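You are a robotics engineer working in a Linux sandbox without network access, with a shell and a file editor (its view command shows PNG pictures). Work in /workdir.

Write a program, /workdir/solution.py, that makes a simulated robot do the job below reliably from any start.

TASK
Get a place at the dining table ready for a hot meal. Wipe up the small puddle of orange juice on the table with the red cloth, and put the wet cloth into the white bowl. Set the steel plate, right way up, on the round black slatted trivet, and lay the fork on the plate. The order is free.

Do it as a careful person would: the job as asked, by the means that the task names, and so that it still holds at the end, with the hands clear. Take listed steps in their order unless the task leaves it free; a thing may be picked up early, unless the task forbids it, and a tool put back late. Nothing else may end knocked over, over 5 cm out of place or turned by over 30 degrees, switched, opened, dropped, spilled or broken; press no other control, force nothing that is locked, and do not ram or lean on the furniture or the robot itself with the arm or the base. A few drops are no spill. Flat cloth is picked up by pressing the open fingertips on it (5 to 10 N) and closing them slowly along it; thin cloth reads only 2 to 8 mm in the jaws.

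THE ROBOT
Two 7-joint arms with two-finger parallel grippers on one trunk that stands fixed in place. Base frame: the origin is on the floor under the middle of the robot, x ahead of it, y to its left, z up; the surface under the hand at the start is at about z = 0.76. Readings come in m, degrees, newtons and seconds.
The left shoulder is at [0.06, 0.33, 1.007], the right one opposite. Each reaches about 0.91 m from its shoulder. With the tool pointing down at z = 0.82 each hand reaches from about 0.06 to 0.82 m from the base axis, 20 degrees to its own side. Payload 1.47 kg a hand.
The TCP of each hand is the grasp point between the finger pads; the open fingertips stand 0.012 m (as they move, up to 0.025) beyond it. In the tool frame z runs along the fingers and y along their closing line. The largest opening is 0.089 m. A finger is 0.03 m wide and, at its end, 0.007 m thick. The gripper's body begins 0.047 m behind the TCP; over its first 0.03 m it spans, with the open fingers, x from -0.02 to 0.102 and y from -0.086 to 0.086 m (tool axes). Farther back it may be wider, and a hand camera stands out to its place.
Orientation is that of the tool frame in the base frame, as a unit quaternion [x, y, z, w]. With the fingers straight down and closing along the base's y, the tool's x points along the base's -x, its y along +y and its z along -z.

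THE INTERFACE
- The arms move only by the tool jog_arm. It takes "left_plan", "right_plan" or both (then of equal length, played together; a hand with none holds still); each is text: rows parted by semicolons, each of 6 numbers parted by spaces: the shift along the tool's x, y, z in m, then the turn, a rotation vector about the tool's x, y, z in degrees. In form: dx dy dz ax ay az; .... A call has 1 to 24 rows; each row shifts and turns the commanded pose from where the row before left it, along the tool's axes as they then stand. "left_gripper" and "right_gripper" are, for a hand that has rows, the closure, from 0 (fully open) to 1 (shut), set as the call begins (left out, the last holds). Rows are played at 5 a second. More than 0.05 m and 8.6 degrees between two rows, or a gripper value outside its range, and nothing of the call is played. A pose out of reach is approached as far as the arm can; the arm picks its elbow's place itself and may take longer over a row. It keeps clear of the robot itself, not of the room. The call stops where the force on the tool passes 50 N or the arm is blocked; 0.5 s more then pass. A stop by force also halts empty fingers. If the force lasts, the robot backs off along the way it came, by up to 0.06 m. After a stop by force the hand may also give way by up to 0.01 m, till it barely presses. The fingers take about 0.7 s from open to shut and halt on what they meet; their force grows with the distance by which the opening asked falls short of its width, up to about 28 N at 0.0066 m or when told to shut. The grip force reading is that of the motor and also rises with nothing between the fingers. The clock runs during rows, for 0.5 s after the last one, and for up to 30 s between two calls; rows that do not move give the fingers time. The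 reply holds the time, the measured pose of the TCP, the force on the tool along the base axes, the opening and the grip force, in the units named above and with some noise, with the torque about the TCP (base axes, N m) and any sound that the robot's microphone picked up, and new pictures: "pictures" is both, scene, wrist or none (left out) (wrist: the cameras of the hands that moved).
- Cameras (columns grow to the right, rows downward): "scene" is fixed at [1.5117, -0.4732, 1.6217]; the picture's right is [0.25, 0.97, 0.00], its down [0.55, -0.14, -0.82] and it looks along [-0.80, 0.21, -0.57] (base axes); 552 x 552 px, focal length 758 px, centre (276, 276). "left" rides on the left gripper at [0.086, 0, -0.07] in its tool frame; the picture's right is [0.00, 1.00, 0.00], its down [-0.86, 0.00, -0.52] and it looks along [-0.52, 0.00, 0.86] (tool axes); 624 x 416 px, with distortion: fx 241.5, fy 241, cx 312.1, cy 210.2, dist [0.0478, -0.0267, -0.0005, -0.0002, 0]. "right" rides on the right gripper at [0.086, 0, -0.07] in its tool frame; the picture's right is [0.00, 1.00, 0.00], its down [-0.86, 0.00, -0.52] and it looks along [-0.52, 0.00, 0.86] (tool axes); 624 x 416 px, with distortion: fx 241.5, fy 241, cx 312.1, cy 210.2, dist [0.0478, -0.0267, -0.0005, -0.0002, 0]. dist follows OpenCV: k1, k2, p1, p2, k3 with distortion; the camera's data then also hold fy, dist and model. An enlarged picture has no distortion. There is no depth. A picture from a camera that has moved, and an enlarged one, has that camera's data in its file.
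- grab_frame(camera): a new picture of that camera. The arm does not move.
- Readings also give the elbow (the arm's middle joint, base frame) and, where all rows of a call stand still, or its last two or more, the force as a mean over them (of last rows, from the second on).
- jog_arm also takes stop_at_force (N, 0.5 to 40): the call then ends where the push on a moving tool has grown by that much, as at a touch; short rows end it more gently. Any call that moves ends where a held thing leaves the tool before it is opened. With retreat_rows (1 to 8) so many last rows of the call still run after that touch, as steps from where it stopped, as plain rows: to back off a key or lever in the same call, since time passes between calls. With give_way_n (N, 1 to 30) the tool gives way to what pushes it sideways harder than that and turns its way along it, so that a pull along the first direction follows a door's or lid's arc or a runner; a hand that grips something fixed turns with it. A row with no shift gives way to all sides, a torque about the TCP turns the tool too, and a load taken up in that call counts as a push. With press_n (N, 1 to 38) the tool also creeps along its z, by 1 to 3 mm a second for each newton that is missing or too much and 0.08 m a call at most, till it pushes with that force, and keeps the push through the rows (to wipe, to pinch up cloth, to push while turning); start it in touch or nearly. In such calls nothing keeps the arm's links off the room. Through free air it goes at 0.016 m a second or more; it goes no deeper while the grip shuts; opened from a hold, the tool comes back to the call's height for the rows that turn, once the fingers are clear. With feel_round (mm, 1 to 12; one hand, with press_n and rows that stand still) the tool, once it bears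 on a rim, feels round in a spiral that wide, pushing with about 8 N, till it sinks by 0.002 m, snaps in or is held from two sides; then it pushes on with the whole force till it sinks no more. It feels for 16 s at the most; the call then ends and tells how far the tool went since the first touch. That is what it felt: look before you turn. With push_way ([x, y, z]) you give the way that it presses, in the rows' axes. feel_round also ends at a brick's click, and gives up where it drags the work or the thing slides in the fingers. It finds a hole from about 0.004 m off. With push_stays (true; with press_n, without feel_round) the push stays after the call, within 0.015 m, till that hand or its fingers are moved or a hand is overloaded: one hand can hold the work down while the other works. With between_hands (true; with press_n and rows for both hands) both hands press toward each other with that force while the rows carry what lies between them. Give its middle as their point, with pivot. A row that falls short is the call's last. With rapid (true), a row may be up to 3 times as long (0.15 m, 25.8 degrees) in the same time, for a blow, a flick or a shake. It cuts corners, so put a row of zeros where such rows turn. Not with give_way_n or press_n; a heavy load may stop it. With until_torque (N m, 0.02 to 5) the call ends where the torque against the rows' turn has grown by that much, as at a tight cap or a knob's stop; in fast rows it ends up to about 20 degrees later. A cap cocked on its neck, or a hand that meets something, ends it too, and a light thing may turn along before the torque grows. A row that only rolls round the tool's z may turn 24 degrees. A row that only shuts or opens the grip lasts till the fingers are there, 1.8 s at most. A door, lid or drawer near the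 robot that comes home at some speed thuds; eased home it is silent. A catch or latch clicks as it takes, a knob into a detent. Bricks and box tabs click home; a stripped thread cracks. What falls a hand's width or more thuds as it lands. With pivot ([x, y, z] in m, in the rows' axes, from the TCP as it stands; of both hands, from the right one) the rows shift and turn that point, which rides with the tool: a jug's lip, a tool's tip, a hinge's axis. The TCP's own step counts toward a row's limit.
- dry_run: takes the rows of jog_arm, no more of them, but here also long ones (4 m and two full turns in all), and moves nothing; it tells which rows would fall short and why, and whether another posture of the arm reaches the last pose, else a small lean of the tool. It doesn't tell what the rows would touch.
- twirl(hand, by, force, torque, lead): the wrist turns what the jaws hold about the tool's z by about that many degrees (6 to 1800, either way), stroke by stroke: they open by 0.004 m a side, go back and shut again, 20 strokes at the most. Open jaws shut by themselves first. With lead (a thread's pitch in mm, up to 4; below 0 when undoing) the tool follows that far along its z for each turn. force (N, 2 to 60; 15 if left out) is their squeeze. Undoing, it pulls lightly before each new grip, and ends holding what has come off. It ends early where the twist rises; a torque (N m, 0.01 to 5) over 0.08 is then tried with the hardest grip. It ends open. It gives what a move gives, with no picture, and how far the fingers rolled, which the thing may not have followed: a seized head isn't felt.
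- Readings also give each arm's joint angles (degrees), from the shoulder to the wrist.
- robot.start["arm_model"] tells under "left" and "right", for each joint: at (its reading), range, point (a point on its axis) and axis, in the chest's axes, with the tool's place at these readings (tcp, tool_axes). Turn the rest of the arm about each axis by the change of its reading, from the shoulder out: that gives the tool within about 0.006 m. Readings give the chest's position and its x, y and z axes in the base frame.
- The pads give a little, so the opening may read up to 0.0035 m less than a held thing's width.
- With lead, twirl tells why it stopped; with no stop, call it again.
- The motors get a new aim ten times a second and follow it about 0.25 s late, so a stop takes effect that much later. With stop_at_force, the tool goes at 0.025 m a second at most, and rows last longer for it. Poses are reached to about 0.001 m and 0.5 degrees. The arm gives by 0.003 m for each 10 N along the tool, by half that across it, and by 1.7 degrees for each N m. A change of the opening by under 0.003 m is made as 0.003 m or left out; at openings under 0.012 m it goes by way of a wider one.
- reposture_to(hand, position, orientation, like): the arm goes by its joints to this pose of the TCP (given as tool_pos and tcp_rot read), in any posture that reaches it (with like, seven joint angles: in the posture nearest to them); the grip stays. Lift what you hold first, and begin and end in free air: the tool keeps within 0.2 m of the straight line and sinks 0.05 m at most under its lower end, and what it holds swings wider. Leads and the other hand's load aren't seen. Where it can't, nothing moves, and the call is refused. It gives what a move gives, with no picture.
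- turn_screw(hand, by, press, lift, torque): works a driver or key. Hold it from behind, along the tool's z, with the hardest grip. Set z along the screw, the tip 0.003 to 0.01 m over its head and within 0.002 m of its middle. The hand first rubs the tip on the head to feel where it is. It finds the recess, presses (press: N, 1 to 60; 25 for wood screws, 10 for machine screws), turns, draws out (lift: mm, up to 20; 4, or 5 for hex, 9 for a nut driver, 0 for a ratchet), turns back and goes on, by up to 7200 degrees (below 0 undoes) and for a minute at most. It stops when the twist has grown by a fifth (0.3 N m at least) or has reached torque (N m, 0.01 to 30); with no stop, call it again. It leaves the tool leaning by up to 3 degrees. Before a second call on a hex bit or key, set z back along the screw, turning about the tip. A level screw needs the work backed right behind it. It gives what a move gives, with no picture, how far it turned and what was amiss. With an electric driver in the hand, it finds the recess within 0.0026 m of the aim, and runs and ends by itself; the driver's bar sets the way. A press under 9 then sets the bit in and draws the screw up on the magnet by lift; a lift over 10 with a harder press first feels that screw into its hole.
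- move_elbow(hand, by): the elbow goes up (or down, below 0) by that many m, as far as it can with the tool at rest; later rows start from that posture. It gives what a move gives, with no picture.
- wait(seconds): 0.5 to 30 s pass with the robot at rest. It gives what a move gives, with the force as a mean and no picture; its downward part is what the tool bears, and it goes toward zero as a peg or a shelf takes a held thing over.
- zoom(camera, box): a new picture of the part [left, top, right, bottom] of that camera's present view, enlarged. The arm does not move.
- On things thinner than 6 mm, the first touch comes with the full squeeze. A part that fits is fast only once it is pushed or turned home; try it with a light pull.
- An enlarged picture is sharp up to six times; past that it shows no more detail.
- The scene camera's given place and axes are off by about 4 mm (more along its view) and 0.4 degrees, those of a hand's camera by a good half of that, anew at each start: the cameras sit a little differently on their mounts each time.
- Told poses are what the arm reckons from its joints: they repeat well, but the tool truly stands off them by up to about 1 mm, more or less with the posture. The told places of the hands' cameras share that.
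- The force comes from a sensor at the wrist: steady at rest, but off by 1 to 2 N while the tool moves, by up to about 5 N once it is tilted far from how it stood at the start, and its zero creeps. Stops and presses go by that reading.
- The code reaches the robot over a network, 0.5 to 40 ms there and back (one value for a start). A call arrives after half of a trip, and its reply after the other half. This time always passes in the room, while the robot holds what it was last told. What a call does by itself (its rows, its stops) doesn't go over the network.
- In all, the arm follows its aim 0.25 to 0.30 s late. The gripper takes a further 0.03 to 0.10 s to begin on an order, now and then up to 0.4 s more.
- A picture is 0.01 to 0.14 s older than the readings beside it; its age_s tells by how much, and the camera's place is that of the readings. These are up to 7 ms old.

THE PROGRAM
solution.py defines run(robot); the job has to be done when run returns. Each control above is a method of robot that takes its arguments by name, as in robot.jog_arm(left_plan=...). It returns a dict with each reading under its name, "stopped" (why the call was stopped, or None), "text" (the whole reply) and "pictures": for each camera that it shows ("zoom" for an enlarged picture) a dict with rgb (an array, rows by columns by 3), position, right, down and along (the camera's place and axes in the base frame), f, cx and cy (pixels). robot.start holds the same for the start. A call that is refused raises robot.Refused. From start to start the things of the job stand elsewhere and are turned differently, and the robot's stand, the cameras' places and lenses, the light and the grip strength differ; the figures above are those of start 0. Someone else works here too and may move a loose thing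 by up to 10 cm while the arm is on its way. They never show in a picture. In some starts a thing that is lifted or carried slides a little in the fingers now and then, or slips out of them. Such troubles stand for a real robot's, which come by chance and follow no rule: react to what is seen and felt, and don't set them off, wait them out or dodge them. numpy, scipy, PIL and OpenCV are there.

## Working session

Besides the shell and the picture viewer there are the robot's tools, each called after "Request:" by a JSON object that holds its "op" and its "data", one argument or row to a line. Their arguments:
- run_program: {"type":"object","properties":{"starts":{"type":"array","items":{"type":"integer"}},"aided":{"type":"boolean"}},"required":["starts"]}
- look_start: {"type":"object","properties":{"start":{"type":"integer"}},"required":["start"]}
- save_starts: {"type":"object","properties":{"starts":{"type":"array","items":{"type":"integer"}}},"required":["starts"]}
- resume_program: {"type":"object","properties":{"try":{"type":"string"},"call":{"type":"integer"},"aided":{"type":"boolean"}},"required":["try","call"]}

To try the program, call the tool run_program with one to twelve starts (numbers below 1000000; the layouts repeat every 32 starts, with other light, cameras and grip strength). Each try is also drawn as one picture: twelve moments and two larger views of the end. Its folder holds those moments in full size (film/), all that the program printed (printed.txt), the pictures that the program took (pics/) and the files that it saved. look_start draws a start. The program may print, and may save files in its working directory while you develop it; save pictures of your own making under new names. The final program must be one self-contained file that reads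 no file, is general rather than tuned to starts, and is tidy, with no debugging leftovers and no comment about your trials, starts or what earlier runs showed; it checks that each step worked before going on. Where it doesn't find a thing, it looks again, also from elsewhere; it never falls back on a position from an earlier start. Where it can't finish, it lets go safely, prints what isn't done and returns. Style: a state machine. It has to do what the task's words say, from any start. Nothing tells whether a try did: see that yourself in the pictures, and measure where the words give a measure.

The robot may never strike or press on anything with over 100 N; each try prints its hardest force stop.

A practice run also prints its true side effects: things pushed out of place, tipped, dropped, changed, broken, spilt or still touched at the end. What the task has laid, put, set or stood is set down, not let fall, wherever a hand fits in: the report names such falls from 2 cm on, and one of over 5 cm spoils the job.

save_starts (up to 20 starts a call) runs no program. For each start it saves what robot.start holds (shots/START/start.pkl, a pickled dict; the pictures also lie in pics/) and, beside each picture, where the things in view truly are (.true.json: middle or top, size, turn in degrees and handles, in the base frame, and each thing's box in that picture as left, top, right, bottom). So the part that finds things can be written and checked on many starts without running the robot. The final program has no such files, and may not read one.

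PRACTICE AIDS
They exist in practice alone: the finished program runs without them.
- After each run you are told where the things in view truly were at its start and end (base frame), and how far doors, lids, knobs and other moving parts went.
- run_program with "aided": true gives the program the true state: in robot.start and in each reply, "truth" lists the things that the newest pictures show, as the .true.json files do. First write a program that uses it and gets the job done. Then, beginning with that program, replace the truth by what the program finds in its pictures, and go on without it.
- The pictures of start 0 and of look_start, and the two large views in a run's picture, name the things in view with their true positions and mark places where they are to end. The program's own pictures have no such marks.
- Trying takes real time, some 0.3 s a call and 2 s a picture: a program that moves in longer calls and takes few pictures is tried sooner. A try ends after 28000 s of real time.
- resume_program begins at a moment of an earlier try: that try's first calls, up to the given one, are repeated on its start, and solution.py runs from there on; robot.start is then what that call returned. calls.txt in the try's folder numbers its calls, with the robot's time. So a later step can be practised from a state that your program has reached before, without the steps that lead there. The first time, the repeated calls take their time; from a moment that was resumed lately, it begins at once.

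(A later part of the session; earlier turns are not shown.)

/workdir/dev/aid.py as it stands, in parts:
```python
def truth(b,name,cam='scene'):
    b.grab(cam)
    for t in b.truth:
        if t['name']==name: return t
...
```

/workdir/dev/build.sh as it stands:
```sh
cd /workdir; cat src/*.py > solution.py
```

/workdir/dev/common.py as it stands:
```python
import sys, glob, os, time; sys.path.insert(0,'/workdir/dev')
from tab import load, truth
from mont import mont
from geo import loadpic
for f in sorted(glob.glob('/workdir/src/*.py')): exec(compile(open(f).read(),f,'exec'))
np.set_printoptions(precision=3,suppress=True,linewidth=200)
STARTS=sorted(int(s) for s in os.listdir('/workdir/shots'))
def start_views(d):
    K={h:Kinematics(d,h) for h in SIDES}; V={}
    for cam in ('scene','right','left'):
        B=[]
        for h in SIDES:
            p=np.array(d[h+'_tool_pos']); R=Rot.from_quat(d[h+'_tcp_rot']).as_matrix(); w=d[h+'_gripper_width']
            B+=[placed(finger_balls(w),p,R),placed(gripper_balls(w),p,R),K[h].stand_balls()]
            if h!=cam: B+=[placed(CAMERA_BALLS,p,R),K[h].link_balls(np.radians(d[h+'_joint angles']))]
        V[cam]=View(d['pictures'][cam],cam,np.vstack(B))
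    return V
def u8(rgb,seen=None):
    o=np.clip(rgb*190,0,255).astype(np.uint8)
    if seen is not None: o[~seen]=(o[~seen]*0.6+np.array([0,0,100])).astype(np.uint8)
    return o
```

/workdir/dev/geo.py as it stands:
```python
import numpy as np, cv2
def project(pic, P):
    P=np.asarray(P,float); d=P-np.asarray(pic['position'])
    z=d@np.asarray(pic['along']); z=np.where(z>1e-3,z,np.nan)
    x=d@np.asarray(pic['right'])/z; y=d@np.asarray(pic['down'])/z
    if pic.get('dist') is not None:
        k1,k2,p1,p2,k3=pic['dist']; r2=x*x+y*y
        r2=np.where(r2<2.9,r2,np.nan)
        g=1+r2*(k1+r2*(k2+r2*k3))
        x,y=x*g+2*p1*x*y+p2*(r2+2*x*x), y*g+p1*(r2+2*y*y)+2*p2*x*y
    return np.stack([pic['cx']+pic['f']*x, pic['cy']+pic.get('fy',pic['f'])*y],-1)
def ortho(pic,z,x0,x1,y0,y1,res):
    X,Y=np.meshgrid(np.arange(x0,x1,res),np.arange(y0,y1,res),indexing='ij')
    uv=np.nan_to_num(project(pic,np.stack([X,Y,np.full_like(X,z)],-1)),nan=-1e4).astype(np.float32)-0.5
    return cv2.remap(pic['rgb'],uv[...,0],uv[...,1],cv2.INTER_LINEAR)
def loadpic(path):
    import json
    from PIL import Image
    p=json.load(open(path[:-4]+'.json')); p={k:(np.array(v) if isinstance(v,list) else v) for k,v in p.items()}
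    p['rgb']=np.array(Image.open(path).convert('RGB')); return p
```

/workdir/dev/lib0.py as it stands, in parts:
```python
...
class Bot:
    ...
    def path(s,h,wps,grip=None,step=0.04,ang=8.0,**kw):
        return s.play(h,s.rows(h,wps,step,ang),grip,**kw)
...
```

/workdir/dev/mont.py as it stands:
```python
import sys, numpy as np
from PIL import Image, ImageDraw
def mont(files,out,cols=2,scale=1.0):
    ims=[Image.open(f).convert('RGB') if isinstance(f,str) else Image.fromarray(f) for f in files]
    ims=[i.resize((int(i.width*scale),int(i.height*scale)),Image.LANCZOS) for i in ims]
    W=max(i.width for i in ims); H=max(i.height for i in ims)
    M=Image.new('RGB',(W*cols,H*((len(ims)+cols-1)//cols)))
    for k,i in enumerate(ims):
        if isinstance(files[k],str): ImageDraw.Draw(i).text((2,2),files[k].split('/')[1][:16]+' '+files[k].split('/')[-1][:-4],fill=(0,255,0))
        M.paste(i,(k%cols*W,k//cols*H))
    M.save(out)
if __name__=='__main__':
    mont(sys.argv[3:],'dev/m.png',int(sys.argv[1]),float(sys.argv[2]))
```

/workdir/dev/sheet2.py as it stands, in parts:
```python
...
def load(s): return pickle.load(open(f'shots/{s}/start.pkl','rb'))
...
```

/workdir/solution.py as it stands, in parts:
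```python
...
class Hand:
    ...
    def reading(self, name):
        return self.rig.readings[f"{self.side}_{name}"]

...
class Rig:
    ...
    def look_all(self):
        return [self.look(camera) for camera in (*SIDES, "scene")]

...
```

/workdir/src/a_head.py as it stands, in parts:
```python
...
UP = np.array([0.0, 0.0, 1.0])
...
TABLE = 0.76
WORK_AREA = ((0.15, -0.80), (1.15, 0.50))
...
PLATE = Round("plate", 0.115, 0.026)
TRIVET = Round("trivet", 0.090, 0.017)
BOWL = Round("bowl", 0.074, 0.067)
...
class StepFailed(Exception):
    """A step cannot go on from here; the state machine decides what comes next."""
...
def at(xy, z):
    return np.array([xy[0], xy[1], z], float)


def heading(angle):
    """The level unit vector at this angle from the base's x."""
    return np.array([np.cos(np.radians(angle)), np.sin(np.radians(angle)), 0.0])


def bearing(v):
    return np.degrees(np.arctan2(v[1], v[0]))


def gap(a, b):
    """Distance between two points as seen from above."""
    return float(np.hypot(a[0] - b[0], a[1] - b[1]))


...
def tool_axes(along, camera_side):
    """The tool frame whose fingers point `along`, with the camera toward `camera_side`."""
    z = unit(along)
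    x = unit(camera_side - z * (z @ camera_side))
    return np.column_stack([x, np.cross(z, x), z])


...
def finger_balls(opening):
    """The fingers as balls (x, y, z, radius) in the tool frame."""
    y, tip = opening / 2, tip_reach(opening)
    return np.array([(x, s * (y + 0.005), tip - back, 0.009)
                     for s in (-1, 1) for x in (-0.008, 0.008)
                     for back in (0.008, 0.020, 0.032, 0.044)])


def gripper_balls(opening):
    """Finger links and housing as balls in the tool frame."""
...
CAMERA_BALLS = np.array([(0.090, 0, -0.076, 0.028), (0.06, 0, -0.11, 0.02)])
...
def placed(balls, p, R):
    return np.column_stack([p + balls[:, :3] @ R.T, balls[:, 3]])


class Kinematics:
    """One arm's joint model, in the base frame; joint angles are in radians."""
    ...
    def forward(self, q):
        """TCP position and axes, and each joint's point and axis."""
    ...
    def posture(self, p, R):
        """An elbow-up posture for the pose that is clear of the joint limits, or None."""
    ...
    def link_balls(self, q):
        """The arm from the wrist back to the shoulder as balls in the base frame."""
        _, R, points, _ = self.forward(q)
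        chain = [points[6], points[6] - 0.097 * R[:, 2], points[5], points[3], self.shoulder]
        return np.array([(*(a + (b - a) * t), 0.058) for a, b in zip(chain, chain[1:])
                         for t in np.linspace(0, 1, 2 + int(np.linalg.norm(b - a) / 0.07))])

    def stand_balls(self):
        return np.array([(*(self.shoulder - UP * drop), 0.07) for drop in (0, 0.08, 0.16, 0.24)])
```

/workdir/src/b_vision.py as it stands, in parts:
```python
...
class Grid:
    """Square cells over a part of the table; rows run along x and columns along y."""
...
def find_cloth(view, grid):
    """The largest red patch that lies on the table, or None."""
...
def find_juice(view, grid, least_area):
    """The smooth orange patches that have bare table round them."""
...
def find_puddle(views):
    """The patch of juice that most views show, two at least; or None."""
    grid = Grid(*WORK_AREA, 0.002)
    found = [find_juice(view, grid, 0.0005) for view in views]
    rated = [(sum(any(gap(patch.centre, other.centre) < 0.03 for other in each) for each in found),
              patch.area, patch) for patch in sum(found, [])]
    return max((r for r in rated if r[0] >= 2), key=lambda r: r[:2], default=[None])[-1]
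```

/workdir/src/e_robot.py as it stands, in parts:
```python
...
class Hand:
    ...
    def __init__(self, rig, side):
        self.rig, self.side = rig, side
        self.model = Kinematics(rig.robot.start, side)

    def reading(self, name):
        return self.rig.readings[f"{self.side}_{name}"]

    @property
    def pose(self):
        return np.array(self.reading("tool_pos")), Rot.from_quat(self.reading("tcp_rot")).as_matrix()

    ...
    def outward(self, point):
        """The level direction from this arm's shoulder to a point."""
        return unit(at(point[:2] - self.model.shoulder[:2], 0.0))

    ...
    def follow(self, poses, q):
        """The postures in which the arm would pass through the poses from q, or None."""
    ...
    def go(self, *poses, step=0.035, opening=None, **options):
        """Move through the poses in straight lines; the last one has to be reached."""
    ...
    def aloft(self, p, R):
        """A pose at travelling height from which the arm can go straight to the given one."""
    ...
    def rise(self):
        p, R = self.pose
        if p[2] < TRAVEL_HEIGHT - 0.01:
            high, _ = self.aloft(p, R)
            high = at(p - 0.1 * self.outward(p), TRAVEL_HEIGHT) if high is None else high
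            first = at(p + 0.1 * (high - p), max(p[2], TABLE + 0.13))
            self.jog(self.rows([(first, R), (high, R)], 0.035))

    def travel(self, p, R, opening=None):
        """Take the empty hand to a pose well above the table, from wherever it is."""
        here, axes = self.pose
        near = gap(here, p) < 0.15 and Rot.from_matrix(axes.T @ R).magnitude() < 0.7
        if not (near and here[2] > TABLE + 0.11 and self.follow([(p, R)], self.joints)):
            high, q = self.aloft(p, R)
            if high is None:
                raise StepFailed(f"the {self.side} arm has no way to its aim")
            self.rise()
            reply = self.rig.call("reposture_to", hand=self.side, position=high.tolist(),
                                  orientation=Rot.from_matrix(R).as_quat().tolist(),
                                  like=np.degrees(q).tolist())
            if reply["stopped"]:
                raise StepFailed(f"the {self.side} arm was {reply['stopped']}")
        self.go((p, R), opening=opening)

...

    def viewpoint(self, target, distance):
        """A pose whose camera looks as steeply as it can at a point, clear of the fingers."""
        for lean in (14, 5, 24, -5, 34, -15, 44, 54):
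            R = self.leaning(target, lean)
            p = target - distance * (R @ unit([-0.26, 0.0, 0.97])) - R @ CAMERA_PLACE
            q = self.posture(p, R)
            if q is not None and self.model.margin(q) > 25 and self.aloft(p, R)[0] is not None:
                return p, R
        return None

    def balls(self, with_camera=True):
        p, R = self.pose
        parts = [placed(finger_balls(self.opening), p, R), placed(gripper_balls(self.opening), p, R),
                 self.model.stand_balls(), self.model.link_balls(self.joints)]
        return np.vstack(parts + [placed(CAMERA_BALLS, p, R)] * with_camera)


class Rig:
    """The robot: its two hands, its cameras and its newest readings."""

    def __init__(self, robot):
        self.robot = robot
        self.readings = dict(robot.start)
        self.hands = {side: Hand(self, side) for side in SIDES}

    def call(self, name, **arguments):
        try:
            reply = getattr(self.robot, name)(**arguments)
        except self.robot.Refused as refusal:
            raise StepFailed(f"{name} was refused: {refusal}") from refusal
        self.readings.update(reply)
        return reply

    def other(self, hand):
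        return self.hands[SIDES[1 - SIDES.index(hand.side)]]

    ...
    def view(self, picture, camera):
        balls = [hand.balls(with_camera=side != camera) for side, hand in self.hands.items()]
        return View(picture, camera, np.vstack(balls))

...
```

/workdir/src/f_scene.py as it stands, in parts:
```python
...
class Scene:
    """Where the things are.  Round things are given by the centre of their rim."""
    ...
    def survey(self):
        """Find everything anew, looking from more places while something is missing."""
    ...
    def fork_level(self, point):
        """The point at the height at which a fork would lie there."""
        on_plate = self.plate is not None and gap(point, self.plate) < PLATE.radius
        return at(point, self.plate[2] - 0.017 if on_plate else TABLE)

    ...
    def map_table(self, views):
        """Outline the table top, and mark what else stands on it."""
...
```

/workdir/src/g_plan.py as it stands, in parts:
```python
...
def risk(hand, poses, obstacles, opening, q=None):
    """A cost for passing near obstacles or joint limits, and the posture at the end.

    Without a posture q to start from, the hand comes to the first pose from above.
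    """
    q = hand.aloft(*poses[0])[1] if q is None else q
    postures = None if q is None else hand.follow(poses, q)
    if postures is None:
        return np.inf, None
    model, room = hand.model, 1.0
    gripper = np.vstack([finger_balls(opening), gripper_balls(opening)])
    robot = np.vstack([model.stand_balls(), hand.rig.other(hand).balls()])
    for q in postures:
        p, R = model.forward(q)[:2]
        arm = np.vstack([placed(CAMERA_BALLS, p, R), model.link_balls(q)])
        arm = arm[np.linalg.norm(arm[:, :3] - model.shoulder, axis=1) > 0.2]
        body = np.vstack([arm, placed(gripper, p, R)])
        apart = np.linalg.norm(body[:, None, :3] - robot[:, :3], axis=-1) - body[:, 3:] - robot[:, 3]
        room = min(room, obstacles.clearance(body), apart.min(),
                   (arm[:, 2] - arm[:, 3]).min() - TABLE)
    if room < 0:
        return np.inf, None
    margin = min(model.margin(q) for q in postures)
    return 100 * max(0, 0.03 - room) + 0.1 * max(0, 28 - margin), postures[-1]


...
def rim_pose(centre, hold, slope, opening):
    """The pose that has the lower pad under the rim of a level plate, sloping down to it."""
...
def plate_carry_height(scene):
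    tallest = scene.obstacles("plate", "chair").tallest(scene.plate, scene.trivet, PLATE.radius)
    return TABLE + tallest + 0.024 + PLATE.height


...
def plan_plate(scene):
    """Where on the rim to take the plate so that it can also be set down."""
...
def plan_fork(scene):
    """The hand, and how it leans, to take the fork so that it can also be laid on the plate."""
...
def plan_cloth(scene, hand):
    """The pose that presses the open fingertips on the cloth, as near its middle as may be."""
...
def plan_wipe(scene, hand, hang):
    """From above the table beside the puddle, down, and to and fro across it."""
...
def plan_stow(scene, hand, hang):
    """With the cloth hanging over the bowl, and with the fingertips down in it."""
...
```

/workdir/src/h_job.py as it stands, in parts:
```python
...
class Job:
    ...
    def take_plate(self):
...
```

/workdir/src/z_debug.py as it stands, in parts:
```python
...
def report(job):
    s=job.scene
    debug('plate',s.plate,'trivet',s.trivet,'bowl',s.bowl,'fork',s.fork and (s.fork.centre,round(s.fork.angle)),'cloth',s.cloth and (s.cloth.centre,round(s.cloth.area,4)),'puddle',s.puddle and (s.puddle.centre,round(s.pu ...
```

```bash
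cd /workdir && python - <<'E'
s=open('src/e_robot.py').read()
s=s.replace('''        self.model = Kinematics(rig.robot.start, side)
''','''        self.model = Kinematics(rig.robot.start, side)
        sign = np.sign(self.model.shoulder[1])
        inward = heading(-42 * sign)
        self.parked = at((0.43, 0.38 * sign), TABLE + 0.43), tool_axes(0.84 * inward - UP, inward)
        self.parked_balls = self.model.balls(self.model.posture(*self.parked), 0.015)
''')
a=s.index('    def travel(self'); b=s.index('    def viewpoint')
s=s[:a]+'''    def fly(self, p, R, opening):
        """Take the empty hand to a pose well above the table, from wherever it is."""
        here, axes = self.pose
        near = gap(here, p) < 0.15 and Rot.from_matrix(axes.T @ R).magnitude() < 0.7
        if not (near and here[2] > TABLE + 0.11 and self.follow([(p, R)], self.joints)):
            high, q = self.aloft(p, R)
            if high is None:
                raise StepFailed(f"the {self.side} arm has no way to its aim")
            self.rise()
            reply = self.rig.call("reposture_to", hand=self.side, position=high.tolist(),
                                  orientation=Rot.from_matrix(R).as_quat().tolist(),
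                                  like=np.degrees(q).tolist())
            if reply["stopped"]:
                raise StepFailed(f"the {self.side} arm was {reply['stopped']}")
        self.go((p, R), opening=opening)

    def park(self):
        """Wait high on the arm's own side, with the camera on the table."""
        if np.linalg.norm(self.pose[0] - self.parked[0]) > 0.01:
            self.fly(*self.parked, opening=0.015)

    def travel(self, p, R, opening=None):
        """Go to a pose over the table, once the other hand is out of the way."""
        self.rig.other(self).park()
        self.fly(p, R, opening)

'''+s[b:]
a=s.index('    def balls(self'); b=s.index('class Rig')
s=s[:a].rstrip()+'\n\n\n'+s[b:]
s=s.replace("balls = [hand.balls(with_camera=side != camera) for side, hand in self.hands.items()]","balls = [hand.model.balls(hand.joints, hand.opening, with_camera=side != camera)\n                 for side, hand in self.hands.items()]")
open('src/e_robot.py','w').write(s)
s=open('src/a_head.py').read()
s+='''
    def balls(self, q, opening, with_camera=True):
        p, R = self.forward(q)[:2]
        hand = [finger_balls(opening), gripper_balls(opening)] + [CAMERA_BALLS] * with_camera
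        return np.vstack([placed(np.vstack(hand), p, R), self.link_balls(q), self.stand_balls()])
'''
open('src/a_head.py','w').write(s)
s=open('src/g_plan.py').read()
s=s.replace("hand.rig.other(hand).balls()","hand.rig.other(hand).parked_balls")
open('src/g_plan.py','w').write(s)
E
cat > dev/t5.py <<'E'
from common import *
import sys
from multiprocessing import Pool
class FakeRobot:
    Refused=KeyError
    def __init__(s,d): s.start=d
def scene_of(s,jit=0,seed=0):
    d=load(s); T=truth(s); rig=Rig(FakeRobot(d)); sc=Scene(rig)
    V=list(start_views(d).values())
    sc.plate=at(T['steel plate']['centre'],TABLE+PLATE.height); sc.trivet=at(T['trivet']['centre'],TABLE+TRIVET.height); sc.bowl=at(T['cereal bowl']['centre'],TABLE+BOWL.height)
    sc.fork=Fork(at(T['fork']['centre'],TABLE),T['fork']['yaw'])
    g=Grid(*WORK_AREA,0.003); sc.cloth=max(filter(None,(find_cloth(v,g) for v in V)),key=lambda c:c[1]**2*c[0].area)[0]
    sc.spill=sc.puddle=find_puddle(V) or find_juice(V[0],Grid(*WORK_AREA,0.002),0.0005)[0]
    sc.map_table(V)
    return rig,sc
def setq(hand,p,R):
    q=hand.aloft(p,R)[1]; q=hand.follow([(p,R)],q)[-1]
    hand.rig.readings[hand.side+'_joint angles']=np.degrees(q)
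def one(s):
    rig,sc=scene_of(s); o=f'{s:3d} '
    def tr(f):
        t0=time.time()
        try: r=f()
        except StepFailed as e: r='FAIL'
        return f'{r} {time.time()-t0:.1f}s | '
    def a():
        h=plan_plate(sc); return h.hand.side[0],h.azimuth-360,h.side,round(plate_carry_height(sc),3)
    o+=tr(a); sc.plate=at(sc.trivet,0.803)
    def b():
        h,hold=plan_fork(sc); return h.side[0],hold
    o+=tr(b); sc.fork=Fork(sc.fork_level(sc.plate),0); h=rig.hands['right']
    def c():
        p,R=plan_cloth(sc,h); hang=0.22
        setq(h,p+hang*UP-0.05*h.outward(p),R)
        w=plan_wipe(sc,h,hang); st=plan_stow(sc,h,hang)
        ln=lambda R:round(np.degrees(np.arccos(-R[2,2])))
        return ln(R),round(gap(p,sc.cloth.centre),3),ln(w[0][1]),round(bearing(w[2][0]-w[1][0])),ln(st[0][1])
    o+=tr(c)
    return o
if __name__=='__main__':
    with Pool(4) as P: print('\n'.join(P.map(one,range(32))))
E
nproc; OMP_NUM_THREADS=1 python dev/t5.py
```

```text
2
  0 ('r', -48, 1, np.float64(0.827)) 1.5s | ('r', (0, 0, -1)) 0.1s | (0, 0.003, 10, -178, 0) 0.1s | 
  1 ('r', -84, 1, np.float64(0.827)) 0.4s | ('l', (12, 0, -1)) 1.7s | (36, 0.042, 22, 160, 0) 0.6s | 
  2 ('r', -96, 1, np.float64(0.827)) 0.6s | ('l', (12, 12, 1)) 3.0s | (36, 0.042, 22, 115, 0) 0.6s | 
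  3 ('r', -84, 1, np.float64(0.827)) 0.3s | ('l', (-12, 0, 1)) 0.9s | (36, 0.041, 22, 160, 0) 0.6s | 
  4 ('r', -84, 1, np.float64(0.827)) 0.4s | ('r', (12, 0, 1)) 1.9s | (36, 0.04, 22, 116, 0) 0.3s | 
  5 ('r', -60, 1, np.float64(0.827)) 5.6s | ('r', (0, 0, -1)) 0.3s | (0, 0.002, 10, -177, 0) 0.1s | 
  6 ('r', -84, 1, np.float64(0.827)) 0.2s | ('l', (0, 0, -1)) 0.7s | (28, 0.04, 22, -158, 0) 0.4s | 
  7 ('r', -84, 1, 0.832) 0.4s | ('l', (12, 0, 1)) 1.0s | (36, 0.041, 22, 119, 0) 0.7s | 
  8 ('r', -84, 1, np.float64(0.827)) 0.3s | ('l', (-12, 0, 1)) 1.1s | (36, 0.039, 22, 115, 0) 0.8s | 
  9 ('r', -84, 1, np.float64(0.827)) 0.2s | ('l', (-12, 0, 1)) 0.5s | (36, 0.043, 22, 115, 0) 0.7s | 
 10 ('r', -72, -1, 0.832) 0.5s | ('l', (-12, 0, -1)) 1.6s | (36, 0.041, 22, 119, 0) 1.1s | 
 11 ('r', -84, 1, 0.87) 0.3s | ('l', (-12, 0, -1)) 1.5s | (36, 0.04, 22, 118, 0) 0.7s | 
 12 ('r', -84, 1, np.float64(0.827)) 0.2s | ('l', (-12, 0, 1)) 2.9s | (36, 0.039, 22, 115, 0) 0.7s | 
 13 ('r', -72, -1, 0.832) 0.4s | ('l', (-12, 0, -1)) 1.9s | (36, 0.041, 22, 160, 0) 0.7s | 
 14 ('r', -84, 1, 0.87) 0.3s | ('l', (24, 0, -1)) 1.7s | (36, 0.04, 22, 162, 0) 0.6s | 
 15 ('r', -84, 1, np.float64(0.827)) 0.3s | ('r', (0, 0, 1)) 0.5s | (36, 0.039, 22, 115, 0) 0.6s | 
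 16 ('r', -36, 1, np.float64(0.827)) 3.2s | ('r', (0, 0, -1)) 0.6s | (0, 0.001, 10, -178, 0) 0.2s | 
 17 ('r', -84, 1, np.float64(0.827)) 0.3s | ('l', (24, -12, -1)) 2.4s | (36, 0.04, 22, 119, 0) 0.6s | 
 18 ('r', -48, 1, 0.87) 4.2s | ('r', (0, 0, 1)) 0.1s | (0, 0.001, 10, -177, 0) 0.2s | 
 19 ('r', -84, 1, np.float64(0.827)) 0.2s | ('l', (12, 0, -1)) 0.8s | (36, 0.039, 22, 116, 0) 0.7s | 
 20 ('r', -84, 1, 0.87) 0.3s | ('r', (0, 0, 1)) 0.8s | (28, 0.04, 22, 160, 0) 0.7s | 
 21 ('r', -36, 1, np.float64(0.827)) 5.6s | ('r', (0, 0, 1)) 0.0s | (0, 0.001, 10, -178, 0) 0.1s | 
 22 ('r', -84, 1, np.float64(0.827)) 0.2s | ('l', (-12, 0, 1)) 1.1s | (36, 0.039, 22, 160, 0) 0.7s | 
 23 ('r', -84, 1, np.float64(0.827)) 0.3s | ('l', (-12, 0, 1)) 1.5s | (36, 0.039, 22, -158, 0) 0.4s | 
 24 ('r', -84, 1, np.float64(0.827)) 0.2s | ('r', (0, 0, 1)) 0.1s | (36, 0.04, 22, 161, 0) 0.6s | 
 25 ('r', -84, 1, np.float64(0.827)) 0.2s | ('l', (12, 0, 1)) 1.4s | (36, 0.043, 22, 161, 0) 0.8s | 
 26 ('r', -84, 1, np.float64(0.827)) 0.2s | ('r', (0, 0, 1)) 0.1s | (36, 0.043, 22, 161, 0) 0.5s | 
 27 ('r', -72, -1, np.float64(0.827)) 0.5s | ('l', (0, 0, 1)) 1.6s | (44, 0.015, 22, -159, 0) 0.4s | 
 28 ('r', -24, 1, np.float64(0.827)) 1.4s | ('r', (12, 0, 1)) 0.4s | (0, 0.002, 10, -177, 0) 0.2s | 
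 29 ('r', -84, 1, np.float64(0.827)) 0.2s | ('l', (12, 0, 1)) 0.5s | (36, 0.04, 22, 115, 0) 0.3s | 
 30 ('r', -348, 1, np.float64(0.827)) 3.0s | ('r', (0, 0, 1)) 0.0s | (0, 0.002, 10, -178, 0) 0.1s | 
 31 ('r', -84, 1, np.float64(0.827)) 0.1s | ('r', (36, 0, -1)) 1.3s | (28, 0.04, 22, -157, 0) 0.3s | 
```

```bash
cd /workdir && sh dev/build.sh && python -c "import ast;ast.parse(open('solution.py').read())" && wc -l solution.py
```

```text
1489 solution.py
```

Request:
{"op": "run_program", "data": {
  "starts": [1]
}}

```text
start 1: the program ran to its end; ended at 621 s after 475 calls; force stops 1, the hardest at 52 N; side effects: trivet was pushed out of place; picture: runs/011_start1/film.png
truly, at the start (base frame, m): red cloth middle [0.908, -0.151, 0.773], its own corners [[0.857, -0.02, 0.763], [0.831, -0.169, 0.766], [0.851, -0.242, 0.783], [0.966, -0.049, 0.781]], 51% lying open; cereal bowl middle [0.65, -0.29, 0.794], turned -90.0 degrees; steel plate middle [0.405, -0.147, 0.774], turned 127.0 degrees; trivet middle [0.37, 0.17, 0.769], turned -90.0 degrees; fork middle [0.653, 0.099, 0.771], turned 170.0 degrees
truly, at the end (base frame, m): red cloth middle [0.646, -0.294, 0.801], its own corners [[0.632, -0.244, 0.786], [0.587, -0.279, 0.817], [0.598, -0.298, 0.81], [0.644, -0.274, 0.774]], 19% lying open; cereal bowl middle [0.65, -0.29, 0.794], turned -90.0 degrees; steel plate middle [0.344, 0.478, 0.792], turned 128.0 degrees; trivet middle [0.339, 0.478, 0.769], turned -90.0 degrees; fork middle [0.279, 0.42, 0.805], turned 74.0 degrees
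  . held [0.333 0.489 0.833] [0.332 0.49  0.833] 0.3062 True [0.334 0.481 0.777] [0.408 0.406 0.834] w0.0075 F[ 0.3  0.2 -1.6] g21.5 m73
   . down [0.41  0.397 0.804] [0.411 0.396 0.807] w0.0095 F[ 0.2 -0.5  2.4] g24.5 m71
   . open [0.41  0.398 0.809] w0.0211 F[-0.5  0.3  0.1] g0.0 m70
 254.3 s  survey
   . plate [0.342 0.495 0.786] trivet [ 0.894 -0.132  0.777] bowl [ 0.649 -0.289  0.827] fork None cloth (array([ 0.895, -0.132]), 0.0284) puddle (array([ 0.71 , -0.021]), 0.00339) dry False in False
 325.9 s  take_plate
   . hold right (252, -1)
          the right arm fell short of its aim
 338.6 s  let_go
 341.3 s  survey
   . plate [0.336 0.506 0.786] trivet [ 0.893 -0.132  0.777] bowl [ 0.649 -0.289  0.827] fork None cloth (array([ 0.895, -0.132]), 0.0284) puddle (array([ 0.709, -0.021]), 0.00337) dry False in False
 412.2 s  take_plate
   . hold right (252, -1)
          the right arm was stopped in row 6 (right hand): the force on the tool passed its limit at 52 N (the readings are from after the stop); the commanded pose is now the measured one
 424.3 s  let_go
 427.2 s  survey
   . plate [0.339 0.486 0.803] trivet [0.343 0.482 0.777] bowl [ 0.648 -0.289  0.827] fork None cloth (array([ 0.895, -0.132]), 0.0284) puddle (array([ 0.71 , -0.021]), 0.00339) dry False in False
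 498.5 s  take_cloth
   . cloth [ 0.895 -0.132] (array([ 0.904, -0.141]), 0.028044, 1.0)
   . touch [ 0.864 -0.147  0.782] [ 0.865 -0.146  0.793] w0.0707 F[-0.5  0.3  2. ] g0.4 m28
   . shut [ 0.865 -0.147  0.796] w0.0479 F[-0.7 -0.7  2.3] g1.0 m28
   . shut [ 0.865 -0.147  0.797] w0.0269 F[ 0.4 -0.7  3.6] g0.8 m28
   . shut [ 0.865 -0.147  0.798] w0.0160 F[ 1.1 -0.1  4.1] g4.6 m28
   . shut [ 0.865 -0.147  0.797] w0.0095 F[0.6 0.1 4. ] g24.9 m28
   . lifted 0.2044 [ 0.817 -0.158  0.998] w0.0095 F[ 0.4 -0.1 -0.4] g24.9 m44
 520.3 s  wipe
   . touch [ 0.758 -0.045  0.792] [ 0.758 -0.045  0.805] w0.0092 F[0.3 0.  1.8] g24.8 m43
   . wiped [ 0.757 -0.044  0.802] w0.0092 F[-1.7 -0.2  4.5] g25.0 m44
   . dry True [ 0.71  -0.021] 0.0034
 537.5 s  stow_cloth
   . bowl [ 0.649 -0.289  0.827]
   . down [ 0.649 -0.289  0.821] [ 0.649 -0.288  0.825] w0.0092 F[0.  0.1 1.9] g24.9 m68
 547.1 s  survey
   . plate [0.342 0.495 0.786] trivet [ 0.662 -0.263  0.777] bowl None fork None cloth (array([ 0.651, -0.31 ]), 0.0136) puddle (array([ 0.71 , -0.021]), 0.00339) dry True in False
 614.5 s  finish
Not done: the plate is not on the trivet; the fork is not on the plate; the cloth is not in the bowl.
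```

```bash
cd /workdir && head -42 runs/011_start1/printed.txt | cut -c1-240; wc -l src/*
```

```text
   0.0 s  survey
   . plate [ 0.397 -0.143  0.786] trivet [0.366 0.173 0.777] bowl [ 0.647 -0.289  0.827] fork (array([0.651, 0.102, 0.76 ]), 167) cloth (array([ 0.895, -0.132]), 0.0284) puddle (array([ 0.708, -0.021]), 0.00314) dry False in False
   6.7 s  take_plate
   . hold right (276, 1)
   . plate [ 0.398 -0.145  0.786] [0.367 0.176 0.777]
   . astride [ 0.409 -0.247  0.796] w0.0299 F[ 0.7  0.  -0.4] g0.3 m41
   . shut [ 0.41  -0.247  0.792] w0.0129 F[0.9 1.2 1.6] g25.1 m42
   . lifted [ 0.41  -0.256  0.828] w0.0061 F[ 1.1  0.2 -0.9] g24.5 m47
  22.7 s  set_plate
   . held [ 0.398 -0.144  0.827] [ 0.399 -0.134  0.827] 0.4782 True [0.364 0.175 0.777] [ 0.41  -0.256  0.828] w0.0061 F[ 1.1  0.2 -0.9] g24.5 m47
   . held [0.363 0.165 0.828] [0.367 0.165 0.828] 0.5102 True [0.353 0.32  0.777] [0.375 0.053 0.829] w0.0051 F[ 0.7  0.2 -2.7] g23.6 m44
   . held [0.349 0.32  0.827] [0.352 0.323 0.827] 0.4612 False [0.353 0.32  0.777] [0.361 0.208 0.828] w0.0051 F[ 0.7  0.5 -1.9] g24.1 m62
   . down [0.362 0.206 0.804] [0.364 0.206 0.807] w0.0082 F[ 0.  -3.4  3.5] g25.2 m64
   . open [0.362 0.208 0.807] w0.0218 F[ 0.5 -0.5 -0.9] g0.4 m65
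  35.6 s  survey
   . plate [0.367 0.28  0.803] trivet [0.359 0.28  0.777] bowl [ 0.649 -0.289  0.827] fork (array([0.652, 0.101, 0.76 ]), 168) cloth (array([ 0.895, -0.132]), 0.0284) puddle (array([ 0.704, -0.018]), 0.00321) dry False in False
  53.9 s  take_fork
   . fork Fork(centre=array([0.646, 0.101, 0.76 ]), angle=np.float64(170.3203684439926)) left (0, 12, -1)
   . hover Fork(centre=array([0.64 , 0.103, 0.76 ]), angle=np.float64(170.8866561777778))
   . touch [0.674 0.102 0.789] [0.674 0.102 0.788] w0.0347 F[-0.4  0.6  1.2] g0.0 m51
   . touch [0.674 0.102 0.789] w0.0177 F[0.2 0.4 0.1] g0.0 m51
   . shut [0.674 0.102 0.79 ] w0.0082 F[ 0.1 -0.1  2.7] g25.2 m50
   . lifted [0.591 0.156 0.851] w0.0031 F[-0.3  0.2 -0.7] g21.4 m75
  80.1 s  lay_fork
   . laid -90 [0.367 0.244 0.82 ] [0.368 0.244 0.812] w0.0031 F[0.  0.4 0.1] g22.0 m33
  88.8 s  survey
   . plate [0.353 0.3   0.786] trivet [0.336 0.478 0.777] bowl [ 0.649 -0.288  0.827] fork None cloth (array([ 0.895, -0.132]), 0.0284) puddle (array([ 0.709, -0.021]), 0.00337) dry False in False
 157.0 s  take_plate
   . hold left (24, 1)
   . plate [0.358 0.293 0.786] [0.338 0.476 0.777]
   . astride [0.451 0.335 0.795] w0.0299 F[ 0.1  0.1 -0.2] g0.7 m64
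   . shut [0.451 0.335 0.791] w0.0136 F[0.8 0.4 2.8] g24.2 m63
          the left arm was stopped in row 7 (left hand): the arm was blocked (upper arm on something outside); the commanded pose is now the measured one
 182.0 s  let_go
 185.3 s  survey
   . plate [0.365 0.306 0.786] trivet [0.335 0.478 0.777] bowl [ 0.647 -0.289  0.827] fork (array([0.276, 0.253, 0.769]), 51) cloth (array([ 0.895, -0.132]), 0.0284) puddle (array([ 0.709, -0.02 ]), 0.00316) dry False in False
 196.7 s  take_plate
   . hold left (24, -1)
   . plate [0.365 0.306 0.786] [0.335 0.478 0.777]
   . astride [0.459 0.348 0.795] w0.0299 F[0.  0.  0.3] g0.1 m60
   . shut [0.459 0.348 0.792] w0.0129 F[-0.5 -1.1  2.2] g24.8 m60
          the left arm was stopped in row 7 (left hand): the arm was blocked (upper arm on something outside); the commanded pose is now the measured one
  202 src/a_head.py
  247 src/b_vision.py
   52 src/c_outline.py
   76 src/d_fork.py
  208 src/e_robot.py
  203 src/f_scene.py
  219 src/g_plan.py
  268 src/h_job.py
   14 src/z_debug.py
 1489 total
```

View /workdir/runs/011_start1/film.png

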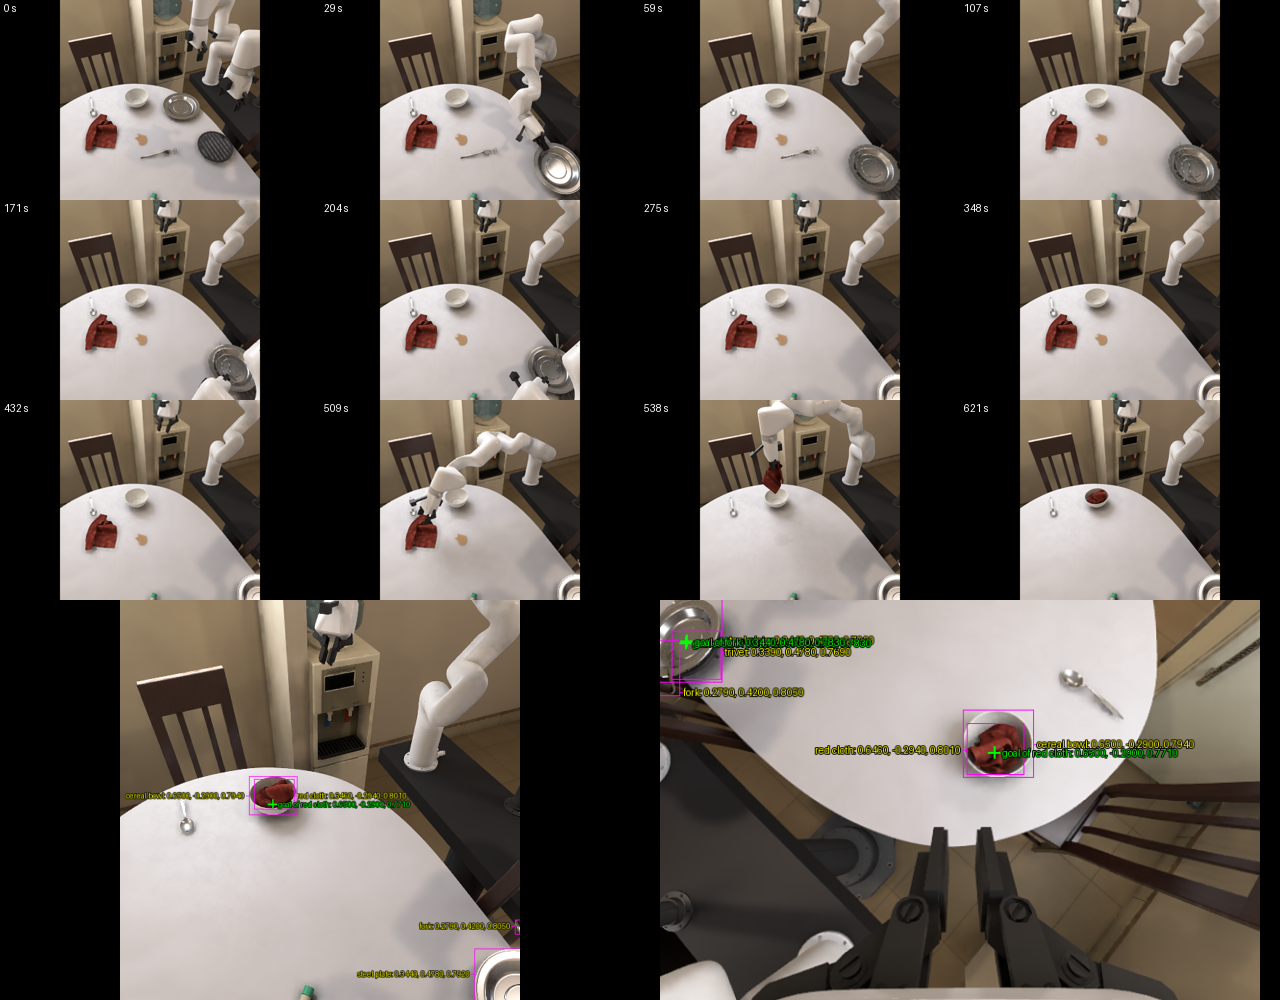

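```bash
cd /workdir && ls runs/011_start1/pics/*.png | head -40 | xargs -n1 basename | tr '\n' ' '; ls runs/011_start1/film | head -20 | tr '\n' ' '; sed -n 1,45p runs/011_start1/calls.txt | cut -c1-70
```

```text
000_left.png 000_right.png 000_scene.png 006_right.png 007_left.png 008_scene.png 009_zoom.png 013_right.png 014_left.png 015_scene.png 022_left.png 023_scene.png 025_left.png 026_scene.png 028_left.png 029_scene.png 039_right.png 040_left.png 041_scene.png 042_zoom.png 045_left.png 053_right.png 060_left.png 061_zoom.png 064_left.png 083_right.png 084_left.png 085_scene.png 086_zoom.png 087_zoom.png 088_zoom.png 089_zoom.png 090_zoom.png 091_zoom.png 092_zoom.png 096_left.png 097_zoom.png 098_zoom.png 099_zoom.png 106_right.png 00_0s.png 01_29s.png 02_59s.png 03_107s.png 04_171s.png 05_204s.png 06_275s.png 07_348s.png 08_432s.png 09_509s.png 10_538s.png 11_621s.png 1 2.5 s reposture_to
2 3.2 s jog_arm
3 5.4 s reposture_to
4 6.7 s jog_arm
5 6.7 s grab_frame
6 6.7 s grab_frame
7 6.8 s grab_frame
8 8.4 s zoom
9 10.4 s reposture_to
10 12.3 s jog_arm
11 12.3 s grab_frame
12 12.3 s grab_frame
13 12.4 s grab_frame
14 16.0 s jog_arm
15 18.2 s jog_arm
16 19.3 s jog_arm
17 20.7 s jog_arm
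18 22.7 s jog_arm
19 22.8 s grab_frame
20 22.8 s grab_frame
21 26.9 s jog_arm
22 26.9 s grab_frame
23 26.9 s grab_frame
24 29.4 s jog_arm
25 29.4 s grab_frame
26 29.5 s grab_frame
27 30.4 s jog_arm
28 32.0 s jog_arm
29 34.0 s jog_arm
30 35.6 s jog_arm
31 37.5 s jog_arm
32 40.1 s reposture_to
33 41.6 s jog_arm
34 41.6 s grab_frame
35 41.6 s grab_frame
36 41.7 s grab_frame
37 42.3 s zoom
38 44.9 s reposture_to
39 45.9 s jog_arm
40 45.9 s grab_frame
41 47.9 s jog_arm
42 50.0 s reposture_to
43 50.8 s jog_arm
44 53.0 s reposture_to
45 53.9 s jog_arm
```

```bash
cd /workdir && P=runs/011_start1/pics; python dev/mont.py 3 0.75 $P/013_right.png $P/022_left.png $P/023_scene.png $P/025_left.png $P/026_scene.png $P/040_left.png $P/064_left.png $P/084_left.png $P/086_zoom.png
```

```text
(no output)
```

View /workdir/dev/m.png

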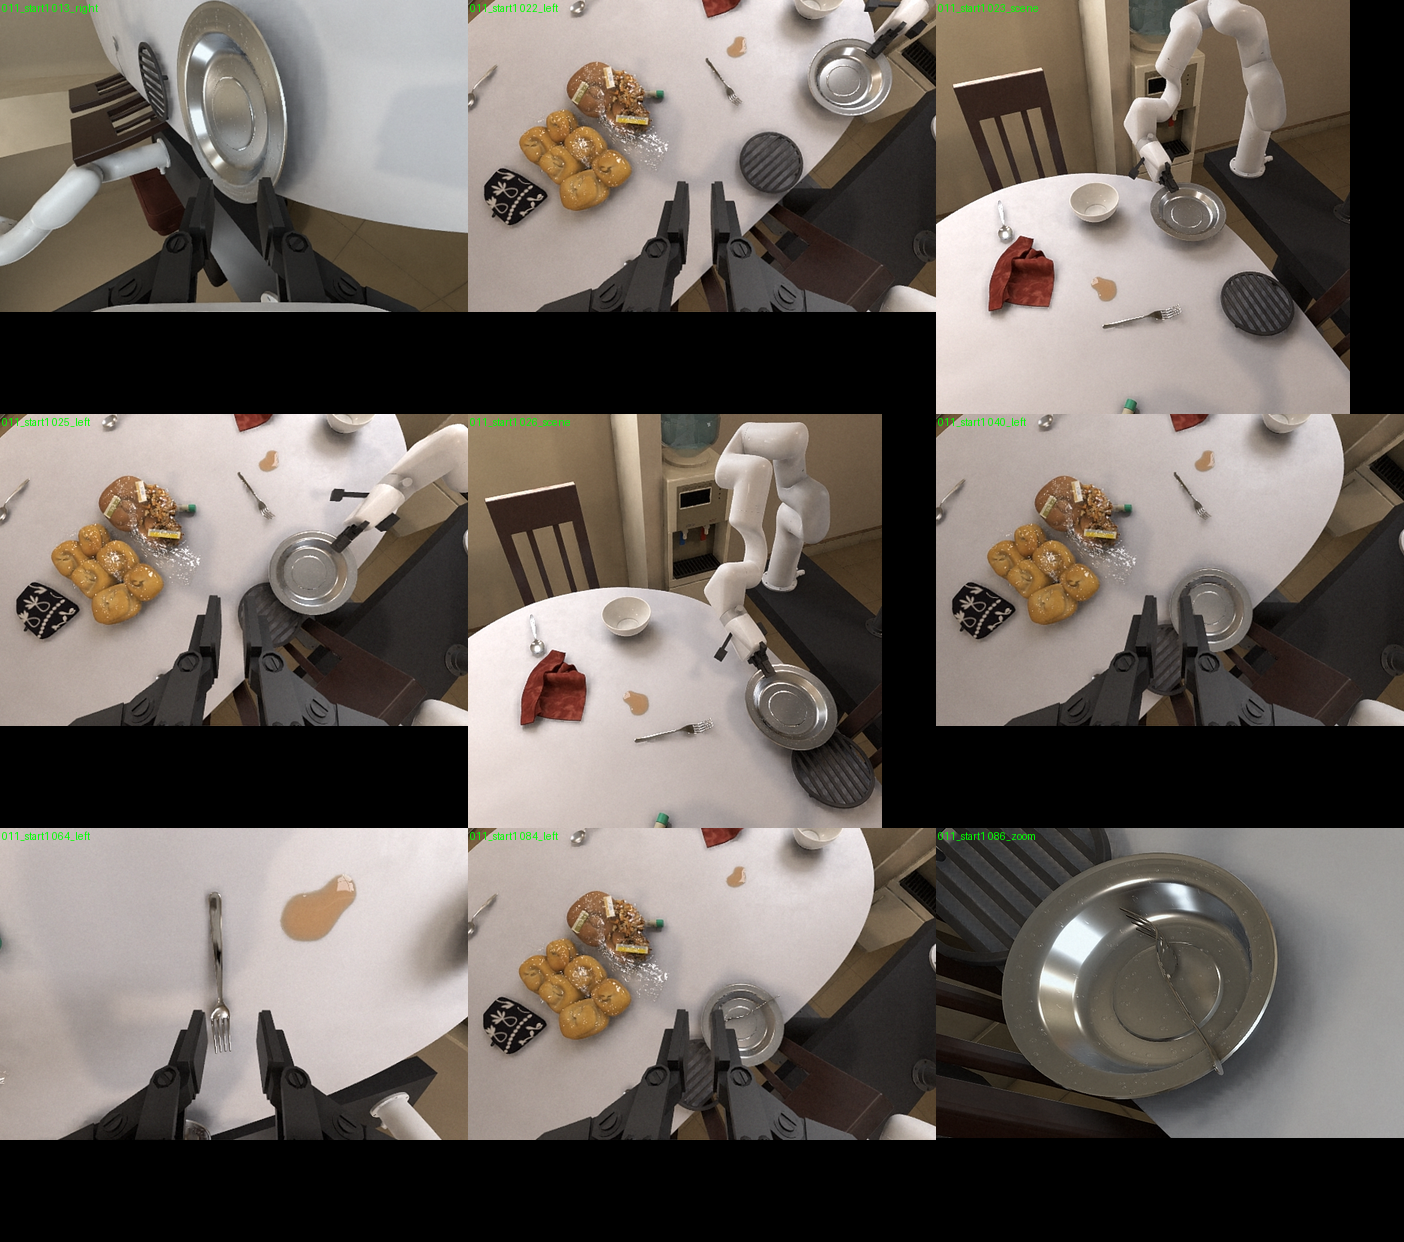

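```bash
cd /workdir && cat > dev/exp1.py <<'E'

def run(robot):
    import pickle, os
    global RIM_DEPTH
    start=int(os.path.basename(os.getcwd()).split('start')[-1]) if 'start' in os.getcwd() else 0
    RIM_DEPTH={1:0.027,2:0.021,3:0.033,4:0.024,6:0.027,7:0.017}.get(start,0.027)
    job=Job(robot); rig=job.rig; scene=job.scene; out=[]
    scene.survey(); report(job)
    global plate_carry_height
    plate_carry_height=lambda s:0.86
    job.take_plate(); hand=job.hand; hold=job.hold; c=at(scene.plate,0.86)
    def rec(tag):
        views=rig.look_all(); T={t['name']:t for t in rig.readings['truth']}['steel plate']
        p,R=hand.pose; held=p-rim_pose(np.zeros(3),hold,CARRY_SLOPE,RIM_GRIP)[0]
        print(tag,RIM_DEPTH,'w',hand.opening,'T',{k:T[k] for k in T if k in('centre','tilt','up','axis')},'held',held,'torque',hand.reading('ft_torque'),hand.reading('ft_force'))
        out.append((tag,[(v.data,v.camera,v.balls) for v in views],T,p,R,hand.opening,hold.azimuth,hold.side))
    rec('lift')
    hand.go(rim_pose(c+[0,0.2,0],hold,CARRY_SLOPE,RIM_GRIP),step=0.02); rec('moved')
    hand.go(rim_pose(c+[0,0.2,0],hold,12,RIM_GRIP),step=0.02); rec('12')
    hand.go(rim_pose(c,hold,12,RIM_GRIP),step=0.02); rig.call('wait',seconds=10); rec('waited')
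    print(T:=rig.readings['truth'][0].keys())
    pickle.dump(out,open('data.pkl','wb'))
E
sh dev/build.sh; cat dev/exp1.py >> solution.py
```

```text
(no output)
```

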